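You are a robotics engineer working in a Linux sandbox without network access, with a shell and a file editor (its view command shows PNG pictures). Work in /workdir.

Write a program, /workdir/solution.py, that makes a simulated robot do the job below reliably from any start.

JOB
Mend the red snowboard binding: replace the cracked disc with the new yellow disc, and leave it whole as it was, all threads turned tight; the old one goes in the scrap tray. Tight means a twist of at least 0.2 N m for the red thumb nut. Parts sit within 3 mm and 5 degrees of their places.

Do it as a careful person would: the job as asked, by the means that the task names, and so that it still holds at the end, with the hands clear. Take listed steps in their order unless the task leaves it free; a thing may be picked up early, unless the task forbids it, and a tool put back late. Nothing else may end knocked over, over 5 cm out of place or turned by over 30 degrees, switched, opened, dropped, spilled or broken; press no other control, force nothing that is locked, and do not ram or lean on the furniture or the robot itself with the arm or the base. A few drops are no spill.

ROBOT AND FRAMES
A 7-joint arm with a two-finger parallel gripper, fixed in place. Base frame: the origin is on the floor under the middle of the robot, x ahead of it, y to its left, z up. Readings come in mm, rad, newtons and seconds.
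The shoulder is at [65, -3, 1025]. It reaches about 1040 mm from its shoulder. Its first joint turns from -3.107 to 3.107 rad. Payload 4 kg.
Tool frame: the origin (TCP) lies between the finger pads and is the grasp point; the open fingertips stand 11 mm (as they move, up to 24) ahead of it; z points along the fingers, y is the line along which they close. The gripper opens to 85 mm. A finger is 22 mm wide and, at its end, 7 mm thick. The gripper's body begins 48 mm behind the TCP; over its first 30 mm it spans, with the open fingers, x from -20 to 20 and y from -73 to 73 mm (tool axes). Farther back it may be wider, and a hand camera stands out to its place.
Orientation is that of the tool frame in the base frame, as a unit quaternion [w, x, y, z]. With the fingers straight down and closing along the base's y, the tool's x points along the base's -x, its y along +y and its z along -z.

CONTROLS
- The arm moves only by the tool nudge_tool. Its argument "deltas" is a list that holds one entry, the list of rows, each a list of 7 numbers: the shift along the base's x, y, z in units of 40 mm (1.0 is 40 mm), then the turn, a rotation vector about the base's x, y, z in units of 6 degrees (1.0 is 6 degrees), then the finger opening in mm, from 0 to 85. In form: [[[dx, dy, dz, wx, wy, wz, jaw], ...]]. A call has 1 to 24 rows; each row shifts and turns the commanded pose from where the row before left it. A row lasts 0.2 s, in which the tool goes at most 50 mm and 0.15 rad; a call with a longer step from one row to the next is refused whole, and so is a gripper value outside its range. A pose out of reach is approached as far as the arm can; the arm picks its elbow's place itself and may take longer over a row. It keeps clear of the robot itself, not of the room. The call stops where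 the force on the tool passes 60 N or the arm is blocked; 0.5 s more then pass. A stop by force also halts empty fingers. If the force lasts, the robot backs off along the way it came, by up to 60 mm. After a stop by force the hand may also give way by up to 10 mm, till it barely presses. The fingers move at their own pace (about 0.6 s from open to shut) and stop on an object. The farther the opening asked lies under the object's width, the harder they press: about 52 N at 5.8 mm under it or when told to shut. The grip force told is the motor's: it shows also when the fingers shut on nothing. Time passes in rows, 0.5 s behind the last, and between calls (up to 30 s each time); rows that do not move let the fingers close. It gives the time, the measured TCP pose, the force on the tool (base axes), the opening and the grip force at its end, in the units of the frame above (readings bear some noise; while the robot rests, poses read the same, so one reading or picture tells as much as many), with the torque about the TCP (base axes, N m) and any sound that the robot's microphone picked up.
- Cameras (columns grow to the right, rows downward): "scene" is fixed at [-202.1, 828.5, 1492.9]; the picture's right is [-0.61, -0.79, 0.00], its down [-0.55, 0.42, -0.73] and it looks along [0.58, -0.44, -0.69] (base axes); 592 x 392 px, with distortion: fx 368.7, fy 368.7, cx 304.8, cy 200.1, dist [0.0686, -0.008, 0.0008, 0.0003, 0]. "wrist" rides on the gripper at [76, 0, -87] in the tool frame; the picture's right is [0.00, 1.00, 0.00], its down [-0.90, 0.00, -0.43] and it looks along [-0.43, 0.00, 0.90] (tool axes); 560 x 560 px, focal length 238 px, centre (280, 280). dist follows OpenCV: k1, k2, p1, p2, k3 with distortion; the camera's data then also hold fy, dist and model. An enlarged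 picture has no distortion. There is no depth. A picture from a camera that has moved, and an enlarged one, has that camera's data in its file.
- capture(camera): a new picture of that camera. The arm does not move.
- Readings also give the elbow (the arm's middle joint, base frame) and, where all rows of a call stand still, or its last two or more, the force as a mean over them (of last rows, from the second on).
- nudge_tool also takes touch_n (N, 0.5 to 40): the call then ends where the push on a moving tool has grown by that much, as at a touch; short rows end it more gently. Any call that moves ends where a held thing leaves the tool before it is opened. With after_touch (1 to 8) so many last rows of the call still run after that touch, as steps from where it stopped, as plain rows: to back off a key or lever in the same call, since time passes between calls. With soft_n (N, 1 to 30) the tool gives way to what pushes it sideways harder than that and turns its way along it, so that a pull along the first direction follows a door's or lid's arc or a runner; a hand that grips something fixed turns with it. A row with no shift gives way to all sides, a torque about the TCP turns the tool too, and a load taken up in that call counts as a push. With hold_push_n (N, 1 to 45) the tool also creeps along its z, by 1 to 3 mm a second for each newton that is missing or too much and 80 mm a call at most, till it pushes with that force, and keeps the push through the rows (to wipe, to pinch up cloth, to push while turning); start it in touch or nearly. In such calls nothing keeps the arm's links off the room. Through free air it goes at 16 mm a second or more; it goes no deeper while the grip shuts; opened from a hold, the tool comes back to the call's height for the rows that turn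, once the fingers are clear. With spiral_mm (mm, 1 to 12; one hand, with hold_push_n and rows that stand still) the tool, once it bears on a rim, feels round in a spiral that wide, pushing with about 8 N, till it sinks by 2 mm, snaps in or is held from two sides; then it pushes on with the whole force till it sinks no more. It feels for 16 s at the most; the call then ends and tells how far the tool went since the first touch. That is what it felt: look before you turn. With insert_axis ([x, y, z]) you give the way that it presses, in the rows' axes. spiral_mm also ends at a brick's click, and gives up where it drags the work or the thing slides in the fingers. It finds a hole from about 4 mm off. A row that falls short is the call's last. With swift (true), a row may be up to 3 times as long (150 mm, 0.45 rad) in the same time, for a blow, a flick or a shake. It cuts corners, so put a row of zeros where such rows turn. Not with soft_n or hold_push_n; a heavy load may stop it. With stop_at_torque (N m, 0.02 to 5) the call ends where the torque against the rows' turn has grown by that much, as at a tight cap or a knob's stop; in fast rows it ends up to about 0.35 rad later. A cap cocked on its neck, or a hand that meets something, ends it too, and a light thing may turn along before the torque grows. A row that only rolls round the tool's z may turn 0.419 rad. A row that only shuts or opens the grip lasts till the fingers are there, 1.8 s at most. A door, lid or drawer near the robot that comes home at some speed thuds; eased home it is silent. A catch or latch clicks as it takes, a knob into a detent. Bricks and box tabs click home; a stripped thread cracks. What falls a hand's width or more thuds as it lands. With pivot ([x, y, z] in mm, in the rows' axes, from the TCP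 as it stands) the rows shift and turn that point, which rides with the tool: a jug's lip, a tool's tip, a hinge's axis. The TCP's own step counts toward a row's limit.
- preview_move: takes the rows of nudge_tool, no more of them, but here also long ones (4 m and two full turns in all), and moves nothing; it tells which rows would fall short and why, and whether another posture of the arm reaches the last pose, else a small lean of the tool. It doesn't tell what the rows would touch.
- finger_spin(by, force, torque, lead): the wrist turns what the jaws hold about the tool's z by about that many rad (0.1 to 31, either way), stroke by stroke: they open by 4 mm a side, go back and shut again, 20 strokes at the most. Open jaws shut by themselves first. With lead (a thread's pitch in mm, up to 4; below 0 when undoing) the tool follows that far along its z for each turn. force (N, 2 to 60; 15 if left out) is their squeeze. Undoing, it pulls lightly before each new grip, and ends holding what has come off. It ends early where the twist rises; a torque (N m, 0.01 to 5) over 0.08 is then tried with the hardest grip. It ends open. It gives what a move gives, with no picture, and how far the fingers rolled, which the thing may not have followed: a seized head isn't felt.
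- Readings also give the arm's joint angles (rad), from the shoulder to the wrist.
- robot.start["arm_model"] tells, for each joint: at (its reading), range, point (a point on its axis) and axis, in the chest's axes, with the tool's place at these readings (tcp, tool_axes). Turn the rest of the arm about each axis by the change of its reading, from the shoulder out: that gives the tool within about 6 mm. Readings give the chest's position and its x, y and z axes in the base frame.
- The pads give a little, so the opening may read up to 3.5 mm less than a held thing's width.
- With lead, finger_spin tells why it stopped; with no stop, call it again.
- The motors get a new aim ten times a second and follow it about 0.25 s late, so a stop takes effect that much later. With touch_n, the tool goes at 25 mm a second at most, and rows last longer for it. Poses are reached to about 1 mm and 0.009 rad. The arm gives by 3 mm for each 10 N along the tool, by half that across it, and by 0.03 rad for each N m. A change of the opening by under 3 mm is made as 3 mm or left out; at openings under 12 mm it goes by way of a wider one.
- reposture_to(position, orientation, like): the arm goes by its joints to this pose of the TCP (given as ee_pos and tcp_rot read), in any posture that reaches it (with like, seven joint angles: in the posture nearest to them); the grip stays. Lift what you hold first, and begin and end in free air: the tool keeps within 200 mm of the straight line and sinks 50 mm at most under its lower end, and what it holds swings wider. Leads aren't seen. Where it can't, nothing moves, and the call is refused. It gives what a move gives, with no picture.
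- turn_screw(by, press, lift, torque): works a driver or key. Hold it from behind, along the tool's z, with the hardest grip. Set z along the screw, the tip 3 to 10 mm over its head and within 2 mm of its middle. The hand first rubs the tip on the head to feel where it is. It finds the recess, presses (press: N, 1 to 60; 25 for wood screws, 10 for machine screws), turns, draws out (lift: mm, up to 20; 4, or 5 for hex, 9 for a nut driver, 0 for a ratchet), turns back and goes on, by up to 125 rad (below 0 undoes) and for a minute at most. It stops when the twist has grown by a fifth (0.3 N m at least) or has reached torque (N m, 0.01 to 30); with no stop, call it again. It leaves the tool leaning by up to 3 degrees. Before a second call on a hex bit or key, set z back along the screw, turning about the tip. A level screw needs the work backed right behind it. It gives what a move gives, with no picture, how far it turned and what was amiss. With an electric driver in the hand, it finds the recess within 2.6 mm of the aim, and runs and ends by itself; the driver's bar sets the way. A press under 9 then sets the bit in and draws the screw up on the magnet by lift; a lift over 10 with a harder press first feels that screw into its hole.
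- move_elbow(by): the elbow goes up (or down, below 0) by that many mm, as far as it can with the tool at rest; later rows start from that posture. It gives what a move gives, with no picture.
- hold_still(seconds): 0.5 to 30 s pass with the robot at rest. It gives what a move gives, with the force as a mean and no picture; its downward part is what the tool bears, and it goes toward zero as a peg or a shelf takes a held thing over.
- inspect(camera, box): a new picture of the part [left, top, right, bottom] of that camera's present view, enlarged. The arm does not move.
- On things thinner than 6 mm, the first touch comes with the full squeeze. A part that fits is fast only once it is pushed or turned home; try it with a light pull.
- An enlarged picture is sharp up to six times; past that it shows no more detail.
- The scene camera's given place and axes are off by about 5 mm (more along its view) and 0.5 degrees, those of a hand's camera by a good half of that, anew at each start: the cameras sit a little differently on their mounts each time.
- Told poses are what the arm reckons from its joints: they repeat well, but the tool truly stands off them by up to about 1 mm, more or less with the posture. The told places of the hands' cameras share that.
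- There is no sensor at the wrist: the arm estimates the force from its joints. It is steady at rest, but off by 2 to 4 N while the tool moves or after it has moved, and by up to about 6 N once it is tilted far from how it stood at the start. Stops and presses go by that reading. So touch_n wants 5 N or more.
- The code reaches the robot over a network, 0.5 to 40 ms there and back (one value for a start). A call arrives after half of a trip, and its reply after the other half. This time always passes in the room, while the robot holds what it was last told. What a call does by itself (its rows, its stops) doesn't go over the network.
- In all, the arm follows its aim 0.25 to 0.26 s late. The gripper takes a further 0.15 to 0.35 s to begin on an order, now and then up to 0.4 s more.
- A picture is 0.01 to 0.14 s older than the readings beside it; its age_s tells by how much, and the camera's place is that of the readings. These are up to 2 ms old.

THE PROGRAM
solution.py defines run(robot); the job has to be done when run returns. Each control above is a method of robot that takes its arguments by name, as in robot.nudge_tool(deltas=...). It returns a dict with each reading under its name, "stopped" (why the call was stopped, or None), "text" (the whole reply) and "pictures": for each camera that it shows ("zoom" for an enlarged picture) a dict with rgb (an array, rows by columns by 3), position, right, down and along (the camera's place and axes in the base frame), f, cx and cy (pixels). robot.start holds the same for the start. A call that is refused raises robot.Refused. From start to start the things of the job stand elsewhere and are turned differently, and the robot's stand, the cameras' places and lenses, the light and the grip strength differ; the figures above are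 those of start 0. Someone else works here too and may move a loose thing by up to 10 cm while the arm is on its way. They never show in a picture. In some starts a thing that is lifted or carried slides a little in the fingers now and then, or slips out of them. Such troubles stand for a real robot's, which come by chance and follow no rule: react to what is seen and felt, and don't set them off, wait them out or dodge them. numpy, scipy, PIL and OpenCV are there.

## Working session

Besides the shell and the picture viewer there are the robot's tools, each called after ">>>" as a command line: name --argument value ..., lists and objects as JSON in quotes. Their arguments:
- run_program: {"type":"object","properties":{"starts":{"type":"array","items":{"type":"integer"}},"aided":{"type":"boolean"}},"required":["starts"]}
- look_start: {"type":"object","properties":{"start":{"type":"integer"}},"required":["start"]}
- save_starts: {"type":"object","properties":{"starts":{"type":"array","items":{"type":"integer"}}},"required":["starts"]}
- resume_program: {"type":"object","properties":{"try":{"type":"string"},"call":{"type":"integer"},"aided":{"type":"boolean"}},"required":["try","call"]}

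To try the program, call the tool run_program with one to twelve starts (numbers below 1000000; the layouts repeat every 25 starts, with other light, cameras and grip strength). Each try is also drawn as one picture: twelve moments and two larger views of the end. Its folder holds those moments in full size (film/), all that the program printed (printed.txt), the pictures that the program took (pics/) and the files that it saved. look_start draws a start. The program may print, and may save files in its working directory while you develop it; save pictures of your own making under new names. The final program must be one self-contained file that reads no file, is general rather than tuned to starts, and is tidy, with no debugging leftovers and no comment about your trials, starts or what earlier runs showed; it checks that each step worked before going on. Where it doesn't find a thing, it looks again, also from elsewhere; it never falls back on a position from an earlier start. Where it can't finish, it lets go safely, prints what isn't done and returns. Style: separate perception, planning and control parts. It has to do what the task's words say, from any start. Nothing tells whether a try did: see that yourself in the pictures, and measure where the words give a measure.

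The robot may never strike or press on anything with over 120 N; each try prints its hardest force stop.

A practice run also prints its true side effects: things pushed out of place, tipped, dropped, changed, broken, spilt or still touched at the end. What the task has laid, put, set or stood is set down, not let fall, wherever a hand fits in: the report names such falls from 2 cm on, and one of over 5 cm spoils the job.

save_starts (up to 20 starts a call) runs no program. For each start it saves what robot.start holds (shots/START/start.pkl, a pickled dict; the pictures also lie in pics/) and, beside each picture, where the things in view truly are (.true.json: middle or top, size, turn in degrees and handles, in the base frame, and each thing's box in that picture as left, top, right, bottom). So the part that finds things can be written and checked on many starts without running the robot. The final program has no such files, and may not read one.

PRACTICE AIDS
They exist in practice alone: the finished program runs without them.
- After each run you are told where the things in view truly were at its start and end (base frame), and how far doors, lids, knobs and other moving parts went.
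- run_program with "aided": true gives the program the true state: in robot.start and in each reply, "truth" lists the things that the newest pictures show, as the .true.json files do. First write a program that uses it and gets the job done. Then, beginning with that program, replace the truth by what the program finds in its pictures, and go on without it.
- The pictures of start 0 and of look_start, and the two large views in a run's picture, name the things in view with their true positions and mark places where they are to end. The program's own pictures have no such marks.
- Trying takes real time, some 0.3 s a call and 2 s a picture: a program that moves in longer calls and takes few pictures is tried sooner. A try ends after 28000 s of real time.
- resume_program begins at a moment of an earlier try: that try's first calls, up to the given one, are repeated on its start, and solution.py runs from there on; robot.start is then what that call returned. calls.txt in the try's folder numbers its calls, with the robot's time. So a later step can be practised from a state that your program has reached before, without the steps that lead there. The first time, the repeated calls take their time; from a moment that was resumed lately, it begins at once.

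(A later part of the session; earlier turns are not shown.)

```bash
cd /workdir; cat src/d_vision.py; cat src/c_parts.py
```

```text
# ================================================================ perception: pictures and model fits

HUES = {RED: 3, YELLOW: 4, BEIGE: 5, PALE: 6}


def hue_scores(rgb):
    """How red, yellow, beige and pale each pixel is, from 0 to 1."""
    r, g, b = np.moveaxis(rgb, -1, 0)
    red = (r - g - np.abs(g - b)) / (r + 25)
    yellow = (g - b - 0.6 * np.abs(r - g)) / (np.maximum(r, g) + 25)
    beige = np.minimum(yellow * 2.2, (0.42 - yellow) * 4)
    light = np.maximum(np.maximum(r, g), b)
    pale = np.minimum((np.minimum(np.minimum(r, g), b) / (light + 1) - 0.74) / 0.1, (light - 100) / 40)
    return np.clip(np.dstack([red / 0.45, (yellow - 0.1) / 0.25, beige / 0.35, pale]), 0, 1)


class View:
    """A picture with its pinhole camera; `tool` and `jaw` tell where the hand stood in it."""

    def __init__(self, picture, pose, balance=(1, 1, 1), tool=None, jaw=None):
        self.pose, self.tool, self.jaw = pose, tool, jaw
        self.f = float(picture["f"])
        self.centre = np.array([picture["cx"], picture["cy"]], float) - 0.5
        rgb = np.asarray(picture["rgb"])[..., :3]
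        if picture.get("dist") is not None:
            lens = np.array([[self.f, 0, self.centre[0]], [0, picture.get("fy", self.f), self.centre[1]], [0, 0, 1]])
            plain = lens.copy()
            plain[1, 1] = self.f
            rgb = cv2.undistort(rgb, lens, np.array(picture["dist"], float), None, plain)
        rgb = cv2.GaussianBlur(rgb.astype(np.float32), (0, 0), 0.6) * np.float32(balance)
        self.image = np.dstack([rgb, hue_scores(rgb)]).astype(np.float32)
        self.size = np.array(rgb.shape[1::-1])

    def hue(self, material):
        return self.image[..., HUES[material]]

    def pixels(self, local):
        """Pixels of points given in the camera's frame."""
        return local[..., :2] / np.maximum(local[..., 2:], 1e-3) * self.f + self.centre

    def project(self, points):
        return self.pixels(apply(inv(self.pose), points))

    def rays(self, pixels):
        flat = (np.asarray(pixels, float) - self.centre) / self.f
        return np.concatenate([flat, np.ones(flat.shape[:-1] + (1,))], -1)

    def on_level(self, pixels, z):
        """Where the pixels' rays meet the level z."""
        rays = self.rays(pixels) @ self.pose[:3, :3].T
        return self.pose[:3, 3] + rays * (z - self.pose[2, 3]) / np.minimum(rays[..., 2:], -1e-3)

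    def scale(self, point):
        """Pixels per mm at that point."""
        return self.f / max(apply(inv(self.pose), point)[2], 20)

    def holds(self, pixels, margin=0):
        return np.all((pixels >= margin) & (pixels <= self.size - 1 - margin), axis=-1)

    def sample(self, pixels):
        """Colour and hue scores at an array (n, m, 2) of pixel places."""
        where = np.asarray(pixels, np.float32)
        return np.dstack([cv2.remap(part, where, None, cv2.INTER_LINEAR, borderMode=cv2.BORDER_REPLICATE)
                          for part in (self.image[..., :3], self.image[..., 3:])])

    def hand(self):
        return [] if self.tool is None else [(hand_mesh(round(self.jaw), 1), self.tool)]


class Cover:
    """Tells which surface of a set of placed meshes a camera's rays meet first."""

    def __init__(self, view, bodies):
        corners, materials = [np.zeros((0, 3, 3))], [np.zeros(0, int)]
        for mesh, pose in bodies:
            triangles = apply(inv(view.pose) @ pose, mesh.points)[mesh.faces]
            facing = np.linalg.det(triangles) < -1e-6
            corners.append(triangles[facing])
            materials.append(mesh.materials[facing])
        corners = np.concatenate(corners)
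        self.view = view
        self.materials = np.append(np.concatenate(materials), OPEN_AIR)
        self.walls = np.cross(corners, np.roll(corners, -1, axis=1)).astype(np.float32)
        self.volumes = np.linalg.det(corners).astype(np.float32)

    def first(self, pixels):
        """Depth and material of the nearest surface at each pixel."""
        rays = self.view.rays(pixels).astype(np.float32)
        a, b, c = (rays @ self.walls[:, k].T for k in range(3))
        depth = np.full((len(rays), len(self.materials)), 1e6, np.float32)
        depth[:, -1] = 1e5
        row, face = np.nonzero((a <= 0) & (b <= 0) & (c <= 0))
        depth[row, face] = self.volumes[face] / np.minimum(a[row, face] + b[row, face] + c[row, face], -1e-6)
        nearest = depth.argmin(1)
        return depth[np.arange(len(rays)), nearest], self.materials[nearest]

    def chart(self, grid):
        """The material seen at each point of a grid of pixels."""
        parts = np.array_split(grid.reshape(-1, 2), grid.size // 8000 + 1)
        return np.concatenate([self.first(part)[1] for part in parts]).reshape(grid.shape[:2])


class Outline:
    """Points on the visible contours of one placed mesh, and the picture's edges next to them."""

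    def __init__(self, view, mesh, pose, cover, spacing=4.0):
        local = apply(inv(view.pose) @ pose, mesh.points)
        facing = np.linalg.det(local[mesh.faces]) < 0
        pair = facing[mesh.edge_faces]
        chosen = (pair[:, 0] != pair[:, 1]) & (local[mesh.edges, 2].min(1) > 15)
        edges = mesh.edges[chosen]
        faces = np.where(pair[chosen, 0], mesh.edge_faces[chosen, 0], mesh.edge_faces[chosen, 1])
        flat = view.pixels(local)
        along = flat[edges[:, 1]] - flat[edges[:, 0]]
        normals = unit(along[:, ::-1] * (1, -1))
        inward = flat[mesh.faces[faces]].mean(1) - flat[edges[:, 0]]
        normals *= np.where((normals * inward).sum(1) > 0, -1, 1)[:, None]
        ends = np.concatenate([[0], np.cumsum(np.minimum(np.linalg.norm(along, axis=1), 600))])
        marks = np.arange(spacing / 2, ends[-1], max(spacing, ends[-1] / 900))
        which = np.searchsorted(ends, marks) - 1
        share = ((marks - ends[which]) / np.diff(ends)[which])[:, None]
        seen = local[edges[which, 0]] * (1 - share) + local[edges[which, 1]] * share
        pixels, normals = view.pixels(seen), normals[which]
        outside = cover.first(pixels + 2.5 * normals)
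        keep = (view.holds(pixels, 4) & (cover.first(pixels)[0] > seen[:, 2] - 0.7)
                & (outside[1] != HAND) & (outside[1] != mesh.materials[faces[which]])
                & ((outside[0] > seen[:, 2] - 8) | (outside[1] == OPEN_AIR)))
        self.view, self.ends, self.share = view, edges[which][keep], share[keep]
        self.points = mesh.points[self.ends[:, 0]] * (1 - self.share) + mesh.points[self.ends[:, 1]] * self.share
        self.pixels, self.normals = pixels[keep], normals[keep]
        self.inside, self.outside = mesh.materials[faces[which]][keep], outside[1][keep]
        self.hued = np.isin(self.inside, list(HUES)) | np.isin(self.outside, list(HUES))
        self.hued &= ~np.isin(self.inside, (SLOT, METAL)) & (self.outside != METAL)
        self.found = np.zeros(len(self.points), bool)
        self.targets = self.pixels

    def search(self, reach):
        """Find each point's edge within `reach` pixels: by hue where a side has one, else by contrast."""
        if not len(self.points):
            return self
        step = 0.5 if reach <= 8 else 1.0
        gap = 2
        offsets = np.arange(-round(reach / step) - 3 * gap, round(reach / step) + 3 * gap + 1) * step
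        line = self.pixels[:, None] + self.normals[:, None] * offsets[:, None]
        across = self.normals[:, None, ::-1] * (1, -1)
        profile = sum(self.view.sample(line + k * across) for k in (-1.2, 0, 1.2)) / 3
        contrast = np.linalg.norm(profile[:, gap:-3 * gap, :3] - profile[:, 3 * gap:-gap, :3], axis=2)
        drop = profile[:, :-4 * gap] - profile[:, 4 * gap:]
        offsets = offsets[2 * gap:-2 * gap]
        strength = contrast / (25 + 0.3 * profile[:, 2 * gap:-2 * gap, :3].max(2))
        for side, sign in ((self.outside, -1), (self.inside, 1)):
            for material, channel in HUES.items():
                rows = self.hued & (side == material)
                strength[rows] = sign * drop[rows, :, channel]
        rows = np.arange(len(strength))
        best = (strength * np.exp(-0.5 * (offsets / reach) ** 2)).argmax(1)
        near = np.abs(offsets - offsets[best, None]) <= 1.6
        peak = np.where(near, contrast, 0).argmax(1)
        inner = np.clip(peak, 1, len(offsets) - 2)
        before, top, after = (contrast[rows, inner + k] for k in (-1, 0, 1))
        fraction = np.clip(0.5 * (after - before) / np.maximum(2 * top - before - after, 1e-3), -1, 1)
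        self.targets = self.pixels + self.normals * (offsets[inner] + fraction * step)[:, None]
        self.found = (strength[rows, best] > 0.2) & (peak == inner) & (self.hued | (reach <= 4))
        return self

    def misses(self, in_camera):
        """Pixel distances to the found edges if the mesh has this pose in the camera's frame."""
        return ((self.view.pixels(apply(in_camera, self.points)) - self.targets) * self.normals).sum(1)


def solve(residuals, values, spread, scale, rounds=3):
    """Robust Gauss-Newton; `spread` is how far each unknown is expected to lie from zero."""
    values, prior = np.array(values, float), np.diag(1 / np.square(spread))
    for _ in range(rounds):
        now = residuals(values)
        slopes = np.stack([(residuals(values + 0.01 * axis) - now) / 0.01 for axis in np.eye(len(values))], 1)
        weights = 1 / (1 + (now / scale) ** 2) / max(scale, 1.5) ** 2
        values -= np.linalg.solve(slopes.T @ (slopes * weights[:, None]) + prior,
                                  slopes.T @ (weights * now) + prior @ values)
    return values


def fit(views, mesh, pose, others, spread, reach, pivot=None, camera_spread=None):
    """Move a mesh from `pose` until its outlines lie on the pictures' edges, up to `reach` mm away.

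    `spread` tells how far it may shift and turn in the frame `pivot`; with `camera_spread` the
    views' camera is moved on its mount as well.  Gives the pose, the share of the outline that
    agrees, and the camera's correction.
    """
    pivot = shift(*apply(pose, mesh.middle)) if pivot is None else pivot
    relative, cameras = inv(pivot) @ pose, [view.pose for view in views]
    spread = np.concatenate([spread, camera_spread or []])
    values = np.zeros(len(spread))

    def split(values):
        return pivot @ screw(values[:6]) @ relative, screw(values[6:]) if camera_spread else HOME

    def misses(values):
        pose, mount = split(values)
        return np.concatenate([outline.misses(inv(camera @ mount) @ pose)[outline.found]
                               for outline, camera in zip(outlines, cameras)])

    reaches = [reach * 0.6 ** step for step in range(12) if reach * 0.6 ** step > 1] + [1, 1]
    for reach in reaches:
        outlines, widths = [], []
        for view in views:
            widths.append(max(3.0, reach * view.scale(pivot[:3, 3])))
            cover = Cover(view, [(mesh, pose)] + others + view.hand())
            outlines.append(Outline(view, mesh, pose, cover).search(widths[-1]))
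        if sum(outline.found.sum() for outline in outlines) < 12:
            return pose, 0.0, HOME
        values = solve(misses, values, spread, max(widths) / 4)
        pose, mount = split(values)
        for view, camera in zip(views, cameras):
            view.pose = camera @ mount
    agrees = [(outline.found & (np.abs(outline.misses(inv(view.pose) @ pose)) < width / 2))[outline.hued]
              for outline, view, width in zip(outlines, views, widths)]
    agrees = np.concatenate(agrees)
    return pose, float(agrees.sum() / (len(agrees) + 5)), mount


def pixel_grid(middle, pitch, count):
    steps = np.arange(-count, count + 1) * pitch
    return np.stack(np.meshgrid(middle[0] + steps, middle[1] + steps), -1)


def grown(mask, radius):
    disc = cv2.getStructuringElement(cv2.MORPH_ELLIPSE, (2 * radius + 1,) * 2)
    return cv2.dilate(mask.astype(np.uint8), disc).astype(np.float32)


def unexplained(view, material, others, grid, pitch):
    """On a grid of pixels: the hue that neither known things nor the hand account for, and where one can tell."""
    chart = Cover(view, others + view.hand()).chart(grid)
    known = np.isin(chart, (material, HAND, SUN, DECK if material == PALE else SUN))
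    clear = (1 - grown(known, 1)) * view.holds(grid)
    hue = cv2.GaussianBlur(view.hue(material), (0, 0), max(pitch / 2.5, 0.3))
    return cv2.remap(hue, grid.astype(np.float32), None, cv2.INTER_LINEAR) * clear, clear


def spots(view, mesh, material, others, level, allowed, count=6):
    """Points at about that level where the view shows most of the hue unexplained."""
    pitch = 3
    grid = pixel_grid(view.size / 2, pitch, view.size.max() // (2 * pitch))
    hue = unexplained(view, material, others, grid, pitch)[0]
    points = view.on_level(grid, level)
    hue = np.where(allowed(points) & (hue > 0.45), hue, 0)
    found = []
    for _ in range(count):
        row, column = np.unravel_index(cv2.GaussianBlur(hue, (0, 0), 3).argmax(), hue.shape)
        near = np.linalg.norm(points - points[row, column], axis=2) < 1.4 * mesh.radius
        if hue[near].sum() < 2:
            break
        found.append(np.average(points[near], axis=0, weights=hue[near]))
        hue[near] = 0
    return found


def first_met(view, bodies, point):
    """The point, or a place just over whatever known thing hides it from the camera."""
    depth = Cover(view, bodies).first(view.project([point]))[0][0]
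    local = apply(inv(view.pose), point)
    return apply(view.pose, local * min(1, (depth - 5) / local[2]))


class Matcher:
    """Slides the picture of a mesh over the hue that one view shows round a point."""

    def __init__(self, view, mesh, material, others, point):
        self.view, self.mesh, self.material, self.point = view, mesh, material, point
        self.pitch = max(1.25 * mesh.radius * view.scale(point) / 36, 0.7)
        self.count = int(1.25 * mesh.radius * view.scale(point) / self.pitch) + 4
        self.grid = pixel_grid(view.project(point), self.pitch, 2 * self.count)
        self.hue, self.clear = unexplained(view, material, others, self.grid, self.pitch)

    def best(self, turn):
        """For the mesh turned this way: the best likeness, 0 to 1, and the ray on which its middle then lies."""
        inner = slice(self.count, -self.count)
        pose = shift(*self.point) @ turn @ shift(*-self.mesh.middle)
        chart = Cover(self.view, [(self.mesh, pose)]).chart(self.grid[inner, inner])
        shape = cv2.GaussianBlur((chart == self.material).astype(np.float32), (0, 0), 0.6)
        shared, shown, round_it = (cv2.matchTemplate(image, template, cv2.TM_CCORR) for image, template in (
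            (self.hue, shape), (self.clear, shape), (self.hue, grown(chart != OPEN_AIR, 4))))
        likeness = 2 * shared / (0.75 * shown + 0.25 * shape.sum() + round_it + 3)
        row, column = np.unravel_index(likeness.argmax(), likeness.shape)
        ray = self.view.pose[:3, :3] @ self.view.rays(self.grid[row + self.count, column + self.count])
        return float(likeness[row, column]), unit(ray)


def guesses(views, mesh, material, others, point, turns, level=None):
    """Poses near a point for each of the turns, the likeliest first; `level` is the height of the mesh's middle."""
    matchers = [Matcher(view, mesh, material, others, point) for view in views]
    found = []
    for turn in turns:
        scores, rays = zip(*(matcher.best(turn) for matcher in matchers))
        across = [np.eye(3) - np.outer(ray, ray) for ray in rays]
        upright = np.diag([0, 0, 1e-3 if level is None else 1e3])
        pull = sum(plane @ view.pose[:3, 3] for plane, view in zip(across, views))
        middle = np.linalg.solve(sum(across) + upright, pull + upright @ (0, 0, point[2] if level is None else level))
        found.append((float(np.mean(scores)), shift(*middle) @ turn @ shift(*-mesh.middle)))
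    return sorted(found, key=lambda guess: -guess[0])
def mirrored(rows):
    """A series of points from the plane y = 0 outward, completed by its mirror image."""
    rows = np.array(rows, float)
    return np.vstack([rows[:0:-1] * (1, -1, 1), rows])


TABLE, BOARD_SIDE = -32.0, 97.0
STRAP_X, HIGHBACK_X, SOCKET_Y = -34.8, 39.3, 62.5
FLANGE_BOTTOM, FLANGE_TOP, BAR_TOP = 5.3, 7.7, 17.0
STUD_X, NUT_HEIGHT, PITCH = 25.0, 10.0, 1.0
WALL = 3.9
HIGHBACK_FOOT = mirrored([(90.4, 0, 35.5), (89.4, 12.7, 35.5), (86.7, 25.8, 35.5), (81.8, 37.8, 35.5),
                          (75.7, 47.9, 35.5), (68.2, 55.7, 35.5), (58.8, 61.8, 35.5), (46.8, 64.2, 35.5)])
HIGHBACK_RIM = mirrored([(106.4, 0, 136.6), (105.2, 12.7, 136.6), (101.8, 24.7, 136.2), (94.5, 36.7, 128.4),
                         (83.9, 47.1, 105.9), (68.4, 57.4, 67.8), (62.4, 60.5, 58.2), (45.8, 64.7, 55.8)])


def tabs(x):
    return [block(x, side * SOCKET_Y, 8.8, 1.8, 18.2, 44.2, DARK) for side in (-1, 1)]


def baseplate_mesh():
    solids = [prism(rounded(4.2, 0, 90.4, 52.3, 21.2, 4), 0, 5, DARK)]
    for side in (-1, 1):
        solids.append(block(2.2, side * 53.8, 61.5, 5.7, 5, 17, DARK))
        for x in (STRAP_X, HIGHBACK_X):
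            solids += [block(x, side * SOCKET_Y, 13.8, 6.3, 17.8, 32.8, RED),
                       block(x, side * SOCKET_Y, 9.7, 2.6, 31.8, 32.85, SLOT),
                       block(x, side * SOCKET_Y, 13.8, 6.3, 5, 17.8, DARK)]
    for x in (-64.2, 68.2):
        solids.append(turned(x, ((5, 4), (10.6, 4), (14, 1.9)), RED, 3))
    return Mesh(solids)


def highback_mesh():
    foot, rim = HIGHBACK_FOOT, HIGHBACK_RIM
    out = WALL * unit(np.cross(np.gradient(foot, axis=0), (0, 0, 1)))
    cushion = block(-2.05, 0, 2.05, 15.2, 0, 58.3, GREY, shift(92.3, 0, 74.3) @ rot_y(9.2))
    return Mesh([loft(np.stack([foot, rim, rim - out, foot - out], 1), RED), cushion] + tabs(HIGHBACK_X))


def strap_mesh():
    knots = mirrored([(22.2, 0, 93.9), (21.2, 16.5, 92.4), (18.8, 31.8, 87.8), (15.6, 44.6, 80.6),
                      (12.5, 54.9, 70.9), (9.5, 62.2, 57.5), (8.7, 64.5, 44.3)])
    edge = CubicSpline(np.arange(13), knots)(np.linspace(0, 12, 25))
    half, arch = edge * (1, 0, 0), edge * (0, 1, 1) + (STRAP_X, 0, 0)
    inward = 7.1 * unit(np.cross(np.gradient(arch, axis=0), (1, 0, 0)))
    band = loft(np.stack([arch - half, arch + half, arch + half + inward, arch - half + inward], 1), RED)
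    buckles = [block(0, 0, 6.8, 11.3, -2.3, 2.3, METAL, shift(STRAP_X, side * 55.9, 73.9) @ rot_x(-side * 49.1))
               for side in (-1, 1)]
    return Mesh([band] + buckles + tabs(STRAP_X))


def footbed_mesh():
    widths = [(-83.4, 23.6), (-69.4, 37.6), (-44.8, 37.7), (-14.5, 26.8), (30, 26.8), (59.1, 30.4), (82.2, 27.8),
              (92.8, 12.6)]
    sole = loft([[(x, -y, 28.9), (x, y, 28.9), (x, y, 33.9), (x, -y, 33.9)] for x, y in widths], GREY)
    stripes = [block(x, 0, 1.6, 20.1, 33, 34, RED) for x in (-68.3, -60.3, -52.3, 51.8, 59.8)]
    return Mesh([sole, block(-67, 0, 13.6, 21.8, 5, 28.9, GREY), block(68.3, 0, 12.8, 21.7, 5, 28.9, GREY)] + stripes)


def disc_mesh(material):
    holes = [prism(circle(side * STUD_X, 3.4, 3), BAR_TOP - 1, BAR_TOP + 0.15, DARK) for side in (-1, 1)]
    return Mesh([prism(circle(0, 43.9, 10), FLANGE_BOTTOM, FLANGE_TOP, material),
                 prism(circle(0, 38), 0.5, FLANGE_BOTTOM, material),
                 prism(rounded(0, 0, 40.4, 15.3, 15.3), FLANGE_TOP, BAR_TOP + 0.1, material)] + holes)


def nut_mesh():
    bore = prism(circle(0, 3.2, 3), -0.05, NUT_HEIGHT + 0.05, SLOT)
    return Mesh([turned(0, ((0, 11.2), (1, 12.1), (9, 12.1), (NUT_HEIGHT, 11.7)), RED), bore])


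def studs_mesh():
    return Mesh([prism(circle(side * STUD_X, 2.6, 3), 0, 23, METAL) for side in (-1, 1)])


def tray_mesh():
    """The tray with its walls drawn in, since only its brim makes a sharp outline."""
    foot, brim, lip, floor = (np.insert(rounded(0, 0, 75 - inset, 62.5 - inset, radius, 3), 2, z, axis=1)
                              for inset, radius, z in ((15, 4, 0), (0, 12, 23.5), (3, 9, 23.5), (14, 4, 4)))
    sections = np.stack([foot, brim, lip, floor], 1)
    return Mesh([loft([foot, floor], PALE), loft(sections[:7], PALE), loft(sections[[6, 7, 8, 9, 10, 11, 0]], PALE)])


def bench_mesh():
    """The snowboard with its painted sun, its clamps and the blue binding."""
    nose = np.array([(0, 0, 98.5), (160, 0, 100), (345, 0, 110), (380, 5, 109), (410, 14, 98), (435, 24, 68),
                     (452, 36, 15)])
    sections = np.vstack([nose[:0:-1] * (-1, 1, 1), nose]) - (160, 0, 0)
    solids = [loft([[(-x, y, z - 10), (x, y, z - 10), (x, y, z), (-x, y, z)] for y, z, x in sections], DECK),
              prism(circle(0, 38), -1, 0.3, SUN, shift(44, 190, 3.5) @ rot_x(5.3))]
    for mesh in (baseplate_mesh(), footbed_mesh(), highback_mesh(), strap_mesh()):
        solids += [(points - (0, 320, 0), faces, DECK) for points, faces, _ in mesh.solids]
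    return Mesh(solids + [block(x, y, 16, 18, TABLE, 12, DECK) for x in (-116, 116) for y in (141, -461)])


def ground(points):
    """The height of the board or the table under these points."""
    return np.where((np.abs(points[:, 0]) < BOARD_SIDE) & (points[:, 1] < 240), 0, TABLE)


def tip_reach(jaw):
    """How far the fingertips stand ahead of the TCP at this opening."""
    return 11 + 57.15 * (np.sqrt(1 - (jaw / 114.3 - 0.094) ** 2) - 0.76)


@lru_cache(maxsize=None)
def hand_mesh(jaw, spare=0):
    """The gripper at this opening in the tool frame, with some mm to spare all round."""
    y, z = jaw / 2, tip_reach(jaw)
    solids = [block(0, 0, 23 + spare, 39 + spare, -100, spare - 48, HAND)]
    links = [(z - 10 + 4 * spare, 8, y + 6, y + 9 + 3 * spare), (z - 28, 14, y + 5, y + 21),
             (z - 38, 20, y + 4, y + 32), (-62, 20, min(y + 4, 5), max(y + 34, 60)), (-100, 20, 5, 73)]
    for side in (-1, 1):
        solids.append(block(0, side * (y + 3.5 + spare / 2), 11 + spare, 3.5 + spare, z - 38, z + spare, HAND))
        solids.append(loft([[(i * (x + spare), side * edge, h) for i, edge in
                             ((-1, inner), (1, inner), (1, outer + 2 * spare), (-1, outer + 2 * spare))]
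                            for h, x, inner, outer in links], HAND))
    return Mesh(solids)


def wrist_mesh():
    """The camera and the arm's last links, in the tool frame."""
    return Mesh([block(50, 0, 50, 46, -130, -72, HAND), prism(circle(0, 50, 3), -360, -80, HAND)])
```

```bash
cd /workdir/dev; cat core.py; echo ------; cat t3.py; echo ------; cat t19.py; echo ------; cat dbg.py; echo -----; cat inject.py; echo ----; cat mki.py; cat mk.sh; cat brief.sh; cat ed.py
```

```text
import sys, types, glob, pickle
sys.path.insert(0,'/workdir/dev')
import numpy as np, cv2
np.set_printoptions(suppress=True, precision=2, linewidth=200)
S=types.ModuleType('S')
exec(compile(''.join(open(f).read() for f in sorted(glob.glob('/workdir/src/*.py'))),'S','exec'),S.__dict__)
def draw(view, bodies, scale=1, outl=None, hand=False):
    im=(255*(np.clip(view.image[...,:3],0,255)/255)**.75).astype(np.uint8)
    im=cv2.resize(im,None,fx=scale,fy=scale,interpolation=cv2.INTER_CUBIC)
    cov=S.Cover(view,list(bodies)+view.hand())
    for m,p in bodies:
        o=S.Outline(view,m,p,cov)
        for q,h in zip(o.pixels,o.hued): cv2.circle(im,tuple(((q+.5)*scale-.5).round().astype(int).tolist()),1 if scale>1 else 0,(0,255,0) if h else (0,255,255),-1)
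    if hand:
        g=np.stack(np.meshgrid(np.arange(0,560,5),np.arange(0,560,5)),-1).reshape(-1,2)
        for q in g[cov.first(g)[1]==S.HAND]: cv2.circle(im,tuple((q*scale).astype(int).tolist()),0,(255,0,255),-1)
    return im
def sheet(ims, cols=3, f='/workdir/pics/m.png'):
    h=max(i.shape[0] for i in ims); w=max(i.shape[1] for i in ims)
    W=np.zeros((h*((len(ims)+cols-1)//cols),w*cols,3),np.uint8)
    for k,i in enumerate(ims): W[(k//cols)*h:(k//cols)*h+i.shape[0],(k%cols)*w:(k%cols)*w+i.shape[1]]=i
    cv2.imwrite(f,W[...,::-1])

MOUNT=np.eye(4); MOUNT[:3,:3]=np.array([[0,1,0],[-.9029,0,-.4299],[-.4299,0,.9029]]).T; MOUNT[:3,3]=76.3,0,-86.8
def told(pic):
    C=np.eye(4); C[:3,:3]=np.array([pic['right'],pic['down'],pic['along']]).T; C[:3,3]=pic['position']; return C
def load(f,mount=MOUNT,frame=np.eye(4),balance=(1,1,1)):
    d=pickle.load(open(f,'rb')); T=S.inv(frame)@d['tool']
    scene=d['pic']['rgb'].shape[0]!=560
    v=S.View(d['pic'],S.inv(d['frame']@frame)@told(d['pic']) if scene else T@mount,balance,T,d['jaw']); v.d=d; return v
def pp(P): return f"{P[:3,3].round(2)} {S.rotvec(P).round(2)}"
def case(f):
    d=pickle.load(open(f,'rb')); d['V']=[S.View(v['pic'],v['pose'],v['balance'],v['tool'],v['jaw']) for v in d['views']]
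    b=S.Bench()
    for p,(n,pose) in zip(b.parts,d['parts']): p.pose=pose
    d['bench']=b; d['T']={x['name']:x for x in d['truth'] or []}; return d
def agree_im(d, mesh=None, k=0):
    b=d['bench']; v=d['V'][k]; pose=d['pose']
    part=min((p for p in b.parts[1:] if p.pose is not None),key=lambda p:np.abs(p.pose-pose).sum()+(0 if mesh is None or p.name==mesh else 1e6))
    cov=S.Cover(v,[(part.mesh,pose)]+b.bodies(part)+v.hand()); w=max(3.0,v.scale(S.apply(pose,part.mesh.middle)))
    o=S.Outline(v,part.mesh,pose,cov).search(w); ok=o.found&(np.abs(o.misses(S.inv(v.pose)@pose))<w/2)
    im=np.ascontiguousarray((255*(np.clip(v.image[...,:3],0,255)/255)**.8).astype(np.uint8))
    for q,g,h in zip(o.pixels,ok,o.hued):
        if h: cv2.circle(im,tuple(q.round().astype(int).tolist()),1 if g else 2,(0,255,0) if g else (0,0,255),-1)
    return im
------
from core import *
import time
from layouts import layout
b=S.Bench(); t=time.time(); [p.mesh.cloud for p in b.parts]; print('clouds',time.time()-t,[len(p.mesh.cloud) for p in b.parts],len(S.hand_mesh(48).cloud))
for k in range(13):
    T=layout(k); bp=T['red baseplate']; yaw=bp['yaw']+90
    s=np.array(T['red highback']['centre'][:2])-bp['centre'][:2]; yaw+=180*round((S.heading(s)-yaw)/180)
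    F=S.shift(*bp['centre'][:2],772)@S.rot_z(yaw)@S.shift(-4.2,0,0); post=S.apply(S.inv(F),(60,0,1025))
    b=S.Bench(); R=S.Reach(post); P=S.Planner(b,R); out=[]; t=time.time()
    y=T.get('yellow disc'); tr=T.get('bind scrap')
    if y: b.new_disc.pose=S.shift(*S.apply(S.inv(F),y['centre'])[:2],-32.5)@S.rot_z(y['yaw']+90-yaw)
    if tr: b.tray.pose=S.shift(*S.apply(S.inv(F),tr['top'])[:2],-32)@S.rot_z(tr['yaw']-yaw)
    def do(p,goals):
        r=P.transfer(p,p.pose,goals,p.grips)
        if r is None: out.append(p.name[:4]+' NONE'); p.pose=goals[0]; return
        w=P.way(S.raised(p.pose,p.entry+4 if p.fast else 12)@r.grip.pose,S.raised(r.goal,12 if p.fast else p.entry+10)@r.grip.pose,(r.grip.width,)*2,p,r.grip.pose)
        out.append(f"{p.name[:4]} {r.cost:.0f} z{(w[0]@S.inv(r.grip.pose))[2,3]-max(p.pose[2,3],r.goal[2,3]):.0f}"+('!' if max(R.strain(x) for x in w)==np.inf else '')); p.pose=r.goal; p.fast=False
    for p in (b.strap,b.highback,b.footbed,*b.nuts): do(p,[p.park])
    if tr: do(b.old_disc,[b.tray.pose@S.shift(0,0,3.5)@S.rot_z(a) for a in range(0,360,30)])
    else: b.old_disc.pose=None
    if y: do(b.new_disc,[S.HOME,S.rot_z(180)])
    for p in (*b.nuts,b.footbed,b.highback,b.strap): do(p,[p.home@t for t in S.yaws(360,30)] if p in b.nuts else [S.HOME])
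    print(k,post[:2].round(),out,round(time.time()-t,1))
------
from core import *
POSTS=[[-523,28],[-622,-72],[-455,-80],[-572,-122],[-522,78],[-622,-23],[-472,-72],[-573,-23]]
for post in POSTS:
    b=S.Bench(); P=S.Planner(b,S.Reach(np.array(post+[254.]))); out=[]
    for pt,r in (((120,390,-10),45),((180,320,-10),45),((0,-120,0),13),((-130,20,-20),13),((0,0,20),45),((70,-160,20),80),((-80,400,-10),45),((200,0,-20),45),((150,450,-20),45)):
        T=P.two_viewpoints(MOUNT,np.array(pt,float),190+r,S.FROM_ASIDE); rays=[(t@MOUNT)[:3,2] for t in T]
        out.append(f"{np.degrees(np.arccos(min(rays[0]@rays[-1],1))):.0f}" if T else 'X')
    out.append('|'); 
    for pl in S.LOOKOUTS: out.append(int(next(P.viewpoints(MOUNT,np.array((*pl,0.)),360,S.STRAIGHT_ON),None) is not None))
    out.append('|');
    for turn,d,pitch in ((100,280,-5),(0,240,-20),(-100,260,-5)): out.append(int(next(P.viewpoints(MOUNT,np.array((0,0,40.)),d,[(turn, pitch), (turn, -5), (0.7 * turn, 5)]),None) is not None))
    out.append([len(list(P.reach.viewpoints(MOUNT,np.array(post+[0.])+(560,0,0),450,[a]))) for a in [(0,-5),(0,10),(0,20)]])
    print(post,*out)
------
# ---- debugging harness (never part of the final program)
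import pickle, time, functools, traceback
np.set_printoptions(suppress=True, linewidth=200, precision=1)
LOG=open('log.txt','w')
DBG = dict(job=None, n=0, truth={}, depth=0, t0=time.time())
def pp(P): return 'None' if P is None else f"{P[:3,3].round(1)}{rotvec(P).round(1)}".replace('  ',' ')
def say(*a):
    j=DBG['job']; print(f"[{j.arm.reply['time_s']:.0f}]"+' '*DBG['depth'],*a,flush=True,file=LOG)
def state():
    a=DBG['job'].arm; lean,fac=lean_and_facing(a.tool)
    return f"p={a.tool[:3,3]} l={lean[:2].round()} f={fac:.0f} F={a.force.round()} w={a.width}"
TN={'strap':'red strap','highback':'red highback','footbed':'red-striped footbed','thumb nut':'red thumb nut','cracked disc':'cracked disc','yellow disc':'yellow disc','scrap tray':'bind scrap','baseplate':'red baseplate'}
def true_of(part):
    a=DBG['job'].arm; out=[]
    for x in DBG['truth'] or []:
        if x['name'].startswith(TN.get(part.name,'?')):
            out.append((apply(inv(a.frame),x.get('centre',x.get('top'))),x))
    if not out or part.pose is None: return ''
    c,x=min(out,key=lambda o:length(o[0]-part.middle))
    return f"TRUTH-err {(part.middle-c).round(1)} dyaw {wrap(heading((a.frame@part.pose)[:3,0])-x.get('yaw',0),90):.1f} tilt {tilt_of(part.pose):.1f}/{x.get('tilt')}"
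class Spy:
    def __init__(s,r): s.r=r; s.start=r.start; s.Refused=r.Refused
    def __getattr__(s,n):
        f=getattr(s.r,n)
        def g(**k):
            r=f(**k)
            if r.get('truth') and n in('capture','inspect'):
                t=r['truth']; DBG['truth']=t['things'] if isinstance(t,dict) else t
            if n=='move_elbow': say('move_elbow',k,np.degrees(r['joint angles']).round())
            if n not in('capture','inspect','preview_move'):
                ex=[l[:130] for l in r['text'].split('\n') if l and not l.startswith(('time_s','ee_pos','tcp_rot','wrist_','grip_w','grasp_f','joint a','elbow','chest','truth','joints allow','mean force','stops so far'))]; ex=[l.split('; the commanded')[0].replace('changed by as much as was asked','touch') for l in ex]
                if ex and DBG['job']: print(f"[{r['time_s']:.0f}]"+' '*DBG['depth'],'  !',' | '.join(ex).replace('the force on the tool','F'),flush=True,file=LOG)
            return r
        return g
def overlay(views,bodies,name):
    ims=[]
    for v in views:
        im=np.ascontiguousarray((255*(np.clip(v.image[...,:3],0,255)/255)**.8).astype(np.uint8))
        cov=Cover(v,bodies+v.hand())
        if bodies:
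            o=Outline(v,*bodies[0],cov)
            for q in o.pixels: cv2.circle(im,tuple(q.round().astype(int).tolist()),1,(0,255,0),-1)
        ims.append(im)
    cv2.imwrite(name+'.jpg',np.hstack(ims)[...,::-1],[cv2.IMWRITE_JPEG_QUALITY,80])
def dump(tag,views,mesh,pose,others,**extra):
    DBG['n']+=1; name=f"{DBG['n']:03d}_{tag}"; j=DBG['job']
    overlay(views,([(mesh,pose)] if pose is not None else [])+list(others),name)
    pickle.dump(dict(views=[dict(pic=v.pic,pose=v.pose,tool=v.tool,jaw=v.jaw,balance=v.balance) for v in views],pose=pose,frame=j.arm.frame,post=j.reach.post,
        parts=[(p.name,p.pose) for p in j.bench.parts],truth=DBG['truth'],load=j.load and j.load.name,**extra),open(name+'.pkl','wb'))
    return name[:3]
_vi=View.__init__
def _v(s,picture,pose,balance=(1,1,1),tool=None,jaw=None): _vi(s,picture,pose,balance,tool,jaw); s.pic=picture; s.balance=balance; DBG['view']=s
View.__init__=_v
_fit=fit
def fit(*a,**k):
    r=_fit(*a,**k); DBG['fit']=(a[0],a[1],r[0],a[3],r[1],a[2]); return r
_rec=recognise
def recognise(views,mesh,material,others,point,*a,**k):
    t=time.time(); r=_rec(views,mesh,material,others,point,*a,**k); say('recognise',dump('rec',views,mesh,r[0],others,point=point,material=material),np.round(point),pp(r[0]),round(r[1],2),f'{time.time()-t:.0f}s'); return r
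_fih=find_in_hand
def find_in_hand(view,mesh,pose,others):
    r=_fih(view,mesh,pose,others); d=inv(view.tool)@r[0]@inv(pose)@view.tool
    say('in-hand',dump('hand',[view],mesh,r[0],others,start=pose),'moved',pp(d),round(r[1],2)); return r
_spots=spots
def spots(view,mesh,material,others,*a,**k):
    r=_spots(view,mesh,material,others,*a,**k)
    if DBG['job'] and not DBG.get('quiet'): say('spots',dump('spots',[view],mesh,None,[],material=material),[p.round().tolist() for p in r])
    return r
def trace(cls,name,after=None,before=True):
    if not hasattr(cls,name): return
    f=getattr(cls,name)
    @functools.wraps(f)
    def g(s,*a,**k):
        if before: say(name,*[x.name for x in a if isinstance(x,Part)])
        DBG['depth']+=1
        try: r=f(s,*a,**k)
        except Exception as e:
            DBG['depth']-=1
            if not getattr(e,'said',0): say('EXC in',name,repr(e),state()); e.said=1
            raise
        DBG['depth']-=1
        if after: after(s,r,*a)
        return r
    setattr(cls,name,g)
def _conf(s,r,part,*a):
    if 'fit' in DBG and part.pose is not None:
        v,m,p,o,ag,p0=DBG['fit']; say('confirm',part.name,dump('conf',v,m,p,o,start=p0),r,round(ag,2),'moved',np.round(apart(p,p0,m.middle),1),pp(p),true_of(part))
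def _cal(s,r,*a):
    v,m,p,o,ag,p0=DBG['fit']; say('calibrate',dump('cal',v,m,HOME,o),pp(p),round(ag,2),'post',s.reach.post.round(),'z',s.arm.frame[2,3].round(2),true_of(s.bench.baseplate))
trace(Worker,'calibrate',_cal,False); trace(Worker,'confirm',_conf,False)
trace(Worker,'search',lambda s,r,p,*a:say('found',pp(p.pose),true_of(p))); trace(Worker,'bring')
trace(Worker,'take',lambda s,r,p,t:say('take',r,'cost',round(t.cost),state(),'goal',pp(t.goal)),False)
trace(Worker,'sight_load',lambda s,r:say('  load',pp(s.load.pose),true_of(s.load)),False)
trace(Worker,'let_go',lambda s,r,*a:say('let go',state()),False)
for n in ('press','is_held_down','tighten','feel'): trace(Arm,n,lambda s,r,*a,n=n:say(n,np.round(r,1) if n=='feel' else r,state()),False)
def _tr(s,r,*a):
    sag=s.reach.elbow_sag(s.tool,apply(inv(s.frame),s.reply['elbow']))
    if sag>20: say('sag',round(sag),np.degrees(s.reply['joint angles']).round(),state())
trace(Arm,'travel',_tr,False)
trace(Worker,'find_tray',lambda s,r:say('tray',pp(s.bench.tray.pose),true_of(s.bench.tray)))
trace(Worker,'lower_into',lambda s,r,*a:say('lower_into',r,state()),False)
_ji=Job.__init__
def _j(s,robot): _ji(s,robot); DBG['job']=s
Job.__init__=_j
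_run=run
def run(robot):
    try: _run(Spy(robot))
    except Exception: traceback.print_exc(); traceback.print_exc(file=LOG)
    print('real',round(time.time()-DBG['t0']),'cpu',round(time.process_time()))
for n in ('lift','set_down'): trace(Worker,n,lambda s,r,*a,n=n:r or say(n,'FAILED',state()),False)
for n in ('start_thread','screw_on','seat','click_home'): trace(Job,n,lambda s,r,*a,n=n:say(n,r if r else 'FAILED'),False)
trace(Job,'measure_baseplate',lambda s,r:say('baseplate',pp(s.bench.baseplate.pose)),False)
trace(Worker,'put_aside'); trace(Worker,'make_room')
trace(Part,'mistrust',lambda s,r,g:say('MISSED',s.name,g.width,DBG.get('shut')),False)
trace(Arm,'set_jaw',lambda s,r,o:DBG.update(shut=s.width) if o==0 else 0,False)
_so=Planner.stopover
def _s(s,part,goals):
    t=time.time(); r=_so(s,part,goals); say('STOPOVER',part.name,pp(part.pose),'->',r and (pp(r.goal),pp(r.grip.pose),round(r.cost)),f'{time.time()-t:.0f}s'); return r
Planner.stopover=_s
-----
# ---- practice only: drop loads on purpose to exercise the recoveries
KEYS=__KEYS__
PLAN=__PLAN__
STOP=__STOP__
_travel=Arm.travel
def _inj(s,corners,step):
    j=DBG['job']
    if s.reply['time_s']>1900 and not DBG.get('late'): DBG['late']=1; raise Trouble('time limit')
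    if j.load and apart(s.aim,corners[-1])[0]>60:
        for item in DBG['todo']:
            if item[0]==j.load.name:
                item[1]-=1
                if item[1]==0:
                    poses=[]
                    for a,b in zip([s.aim]+corners,corners): poses+=s.reach.route(a,b,step)+[b]
                    xy=np.array([length((q-poses[0])[:2,3]) for q in poses]); cut=int(np.argmax(xy>=item[2]*xy.max()))
                    cut=max(cut-2,0); s.send(poses[:cut]); s.jaw=min(s.width+14,85); s.send(poses[cut:cut+4] or [s.aim]*2)
                    say('INJECT drop',j.load.name,state()); raise Slipped
    return _travel(s,corners,step)
Arm.travel=_inj
def _harness(s,kind,attr,dx,dy,yaw):
    p=getattr(s.bench,attr); new=shift(dx,dy,0)@about(p.middle,rot_z(yaw))@p.pose; say('INJECT',kind,attr)
    if kind=='belief': p.pose=new
    if kind=='push': s.bring(p,[new],s.slide_to,lambda _:True)
_steps=Job.steps
def _st(s):
    p=s.arm.robot.start['pictures']['scene']; k=min(KEYS,key=lambda k:length(np.subtract(KEYS[k],[*p['position'],p['f']]))); DBG['todo']=[list(x) for x in PLAN.get(k,[])] if length(np.subtract(KEYS[k],[*p['position'],p['f']]))<.01 else []
    for name,step in _steps(s):
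        if STOP and name.startswith(STOP): break
        for item in DBG.get('todo',[]):
            if item[0]=='@' and name.startswith(item[1]) and not DBG.get(str(item)):
                DBG[str(item)]=1; yield 'harness',partial(_harness,s,item[2],*item[3:])
        yield name,step
    yield 'last look',lambda:s.face((0,-40,0),380) and s.eyes.wrist()
Job.steps=_st
----
import sys,pickle,os
plan,stop=eval(sys.argv[1]),sys.argv[2]
keys={}
for k in plan:
    p=pickle.load(open(f'/workdir/shots/{k}/start.pkl','rb'))['pictures']['scene']; keys[k]=[*map(float,p['position']),float(p['f'])]
open('/tmp/inj.py','w').write(open('/workdir/dev/inject.py').read().replace('__KEYS__',repr(keys)).replace('__PLAN__',repr(plan)).replace('__STOP__',repr(stop)))
os.system('/workdir/dev/mk.sh dev/dbg.py /tmp/inj.py')
#!/bin/bash
# mk.sh [files] : sources + given dev files -> solution.py
cd /workdir; python3 - "$@" <<'P'
import sys,glob
t='\n\n'.join(open(f).read().strip('\n')+'\n' for f in sorted(glob.glob('src/*.py'))+sys.argv[1:])
open('solution.py','w').write(t); compile(t,'solution.py','exec')
P
#!/bin/bash
# brief.sh run : the unusual lines of each log
for d in $(ls -dv /workdir/runs/$1_start*); do echo "== $(basename $d) $(tail -1 $d/log.txt | cut -c1-8) $(head -c 300 $d/printed.txt | tr '\n' ' ')"
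python3 - $d <<'P'
import sys,re
L=open(sys.argv[1]+'/log.txt').read().split('\n')
for l in L:
    odd=re.search(r'EXC|FAILED|MISSED|make_room|STOPOVER|put_aside|False|Error|INJECT|search (?!yellow)|left the tool|thud|crack\b|blocked|force',l) and 'is_held_down' not in l
    m=re.search(r'in-hand \d+ moved \[(.*?)\]\[(.*?)\] ([\d.]+)',l)
    if m: odd=max(abs(float(x)) for x in m[1].split())>2.5 or max(abs(float(x)) for x in m[2].split())>3 or float(m[3])<.62
    m=re.search(r'confirm.* True ([\d.]+) moved \[(.*?)\]',l)
    if m: odd=float(m[1])<.76 or float(m[2].split()[0])>3
    if odd: print(re.sub(' +',' ',l)[:190])
P
done
def sub(p,a,b):
    p='/workdir/'+p; t=open(p).read(); assert t.count(a)==1,(p,a,t.count(a)); open(p,'w').write(t.replace(a,b))
def between(p,a,b,new):
    p='/workdir/'+p; t=open(p).read(); i=t.index(a); j=t.index(b,i) if b else len(t); open(p,'w').write(t[:i]+new+t[j:])
```

```bash
cd /workdir; diff bak/src_023/f_plan.py src/f_plan.py; for f in src/*.py; do cmp $f bak/src_023/$(basename $f); done; cat src/b_mesh.py | head -100; cat dev/t18.py
```

```text
4a5
> LEAST_DROOP, MOST_BEND = 18.0, 111.0    # a wrist that is straighter may flip over; it cannot bend any more
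41,43c42,51
<         forearm = np.append(unit(wrist[:2]) * np.cos(slope), np.sin(slope))
<         bend = np.degrees(np.arccos(np.clip(forearm @ tool[:3, 2], -1, 1)))
<         return max(span - EASY_SPAN, 12 - bend, 0) / 4 + abs(self.twist(tool)) / 60 if bend < 111 else np.inf
---
>         forearm, under = (np.append(unit(wrist[:2]) * np.cos(a), np.sin(a)) for a in (slope, slope - np.pi / 2))
>         bend, droop = np.degrees([np.arccos(forearm @ tool[:3, 2]), np.arcsin(under @ tool[:3, 2])])
>         if bend > MOST_BEND or droop < LEAST_DROOP:
>             return np.inf
>         return max(span - EASY_SPAN, 30 - droop, 0) / 4 + abs(self.twist(tool)) / 60
> 
>     def haven(self, tool):
>         """The tool, turned as it is, drawn back and up to where the arm has room to unwind."""
>         wrist = apply(tool, (0, 0, -WRIST_TO_TCP))
>         return shift(*self.post + 430 * np.append(unit((wrist - self.post)[:2]), 0.9) - wrist) @ tool
src/f_plan.py bak/src_023/f_plan.py differ: byte 214, line 5
# ================================================================ shapes of the parts

OPEN_AIR, RED, YELLOW, BEIGE, PALE, DARK, GREY, METAL, SLOT, DECK, SUN, HAND = range(12)


class Mesh:
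    """Closed triangle surfaces with a material for each triangle, and their edges."""

    def __init__(self, solids):
        self.solids = solids
        points, faces, materials = [], [], []
        count = 0
        for solid_points, solid_faces, material in solids:
            points.append(solid_points)
            faces.append(solid_faces + count)
            materials.append(np.full(len(solid_faces), material))
            count += len(solid_points)
        self.points = np.vstack(points)
        self.faces = np.vstack(faces)
        self.materials = np.concatenate(materials)
        sides = np.sort(self.faces[:, [0, 1, 1, 2, 2, 0]].reshape(-1, 2), axis=1)
        order = np.lexsort(sides.T)
        self.edges = sides[order[::2]]
        self.edge_faces = order.reshape(-1, 2) // 3
        self.middle = (self.points.min(0) + self.points.max(0)) / 2
        self.radius = float(np.linalg.norm(self.points - self.middle, axis=1).max())

    @cached_property
    def cloud(self):
        """Points all over the surface, about 3 mm apart."""
        points = []
        for a, b, c in self.points[self.faces[self.materials != SUN]]:
            u, v = (np.linspace(0, 1, int(length(side) / 2.5) + 2) for side in (b - a, c - a))
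            u, v = np.meshgrid(u, v)
            points += [a + np.outer(u[u + v <= 1], b - a) + np.outer(v[u + v <= 1], c - a),
                       np.linspace(b, c, int(length(c - b) / 2.5) + 2)]
        points = np.vstack(points)
        cells = np.round(points / 2.5).astype(np.int64) @ (1, 1 << 12, 1 << 24)
        return points[np.unique(cells, return_index=True)[1]]


def joined(bodies):
    """One mesh made of several placed ones."""
    return Mesh([(apply(pose, points), faces, material)
                 for mesh, pose in bodies for points, faces, material in mesh.solids])


def loft(rings, material):
    """The solid through a series of convex rings with equally many corners."""
    rings = np.asarray(rings, float)
    count, corners = rings.shape[:2]
    index = np.arange(count * corners).reshape(count, corners)
    after = np.roll(index, -1, axis=1)
    faces = [np.stack([index[:-1], after[:-1], after[1:]], -1).reshape(-1, 3),
             np.stack([index[:-1], after[1:], index[1:]], -1).reshape(-1, 3)]
    for k in range(1, corners - 1):
        faces.append([index[0, [0, k + 1, k]], index[-1, [0, k, k + 1]]])
    faces = np.vstack(faces)
    points = rings.reshape(-1, 3)
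    if np.linalg.det(points[faces]).sum() < 0:
        faces = faces[:, ::-1]
    return points, faces, material


def prism(outline, bottom, top, material, pose=np.eye(4)):
    return loft([apply(pose, [(x, y, z) for x, y in outline]) for z in (bottom, top)], material)


def block(x, y, half_x, half_y, bottom, top, material, pose=np.eye(4)):
    outline = [(x + i * half_x, y + j * half_y) for i, j in ((-1, -1), (1, -1), (1, 1), (-1, 1))]
    return prism(outline, bottom, top, material, pose)


def turned(x, profile, material, steps=6):
    """A round solid with an upright axis; the profile lists heights and radii."""
    return loft([[(u, v, z) for u, v in circle(x, radius, steps)] for z, radius in profile], material)


def rounded(x, y, half_x, half_y, radius, steps=6):
    """Outline of a rectangle with round corners."""
    outline = []
    for quarter, (i, j) in enumerate(((1, 1), (-1, 1), (-1, -1), (1, -1))):
        for angle in np.radians(90 * quarter + 90 * (np.arange(steps) + 0.5) / steps):
            outline.append((x + i * (half_x - radius) + radius * np.cos(angle),
                            y + j * (half_y - radius) + radius * np.sin(angle)))
    return outline


def circle(x, radius, steps=6):
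    return rounded(x, 0, radius, radius, radius, steps)


from core import *
import re
for run in sys.argv[1:]:
  for dr in sorted(glob.glob(f'../runs/{run}_start*')):
    L=open(dr+'/log.txt').read(); m=re.search(r'search yellow disc.*?recognise (\d+).*?\] ([\d.]+) \d+s',L,re.S)
    cal=re.findall(r'calibrate.*TRUTH-err (\[.*?\]) dyaw (\S+)',L)
    d=case(f'{dr}/{m[1]}_rec.pkl'); b=d['bench']; p=b.new_disc; out=[]
    tr=S.apply(S.inv(d['frame']),d['T']['yellow disc']['centre'])
    for v in d['V']:
        pose,a,_=S.fit([v],p.mesh,d['pose'],[],[8,8,8,.3,.3,8],6); out.append(f"{(S.apply(pose,p.mesh.middle)-tr).round(1)} {a:.2f}")
    mount=S.inv(d['V'][0].tool)@d['V'][0].pose
    print(dr[8:],m[2],*out,'| mount',(S.inv(MOUNT)@mount)[:3,3].round(1),S.rotvec(S.inv(MOUNT)@mount).round(2),'z',cal[0][0].strip('[]').split()[-1],cal[1][0].strip('[]').split()[-1],cal[1][1])
```

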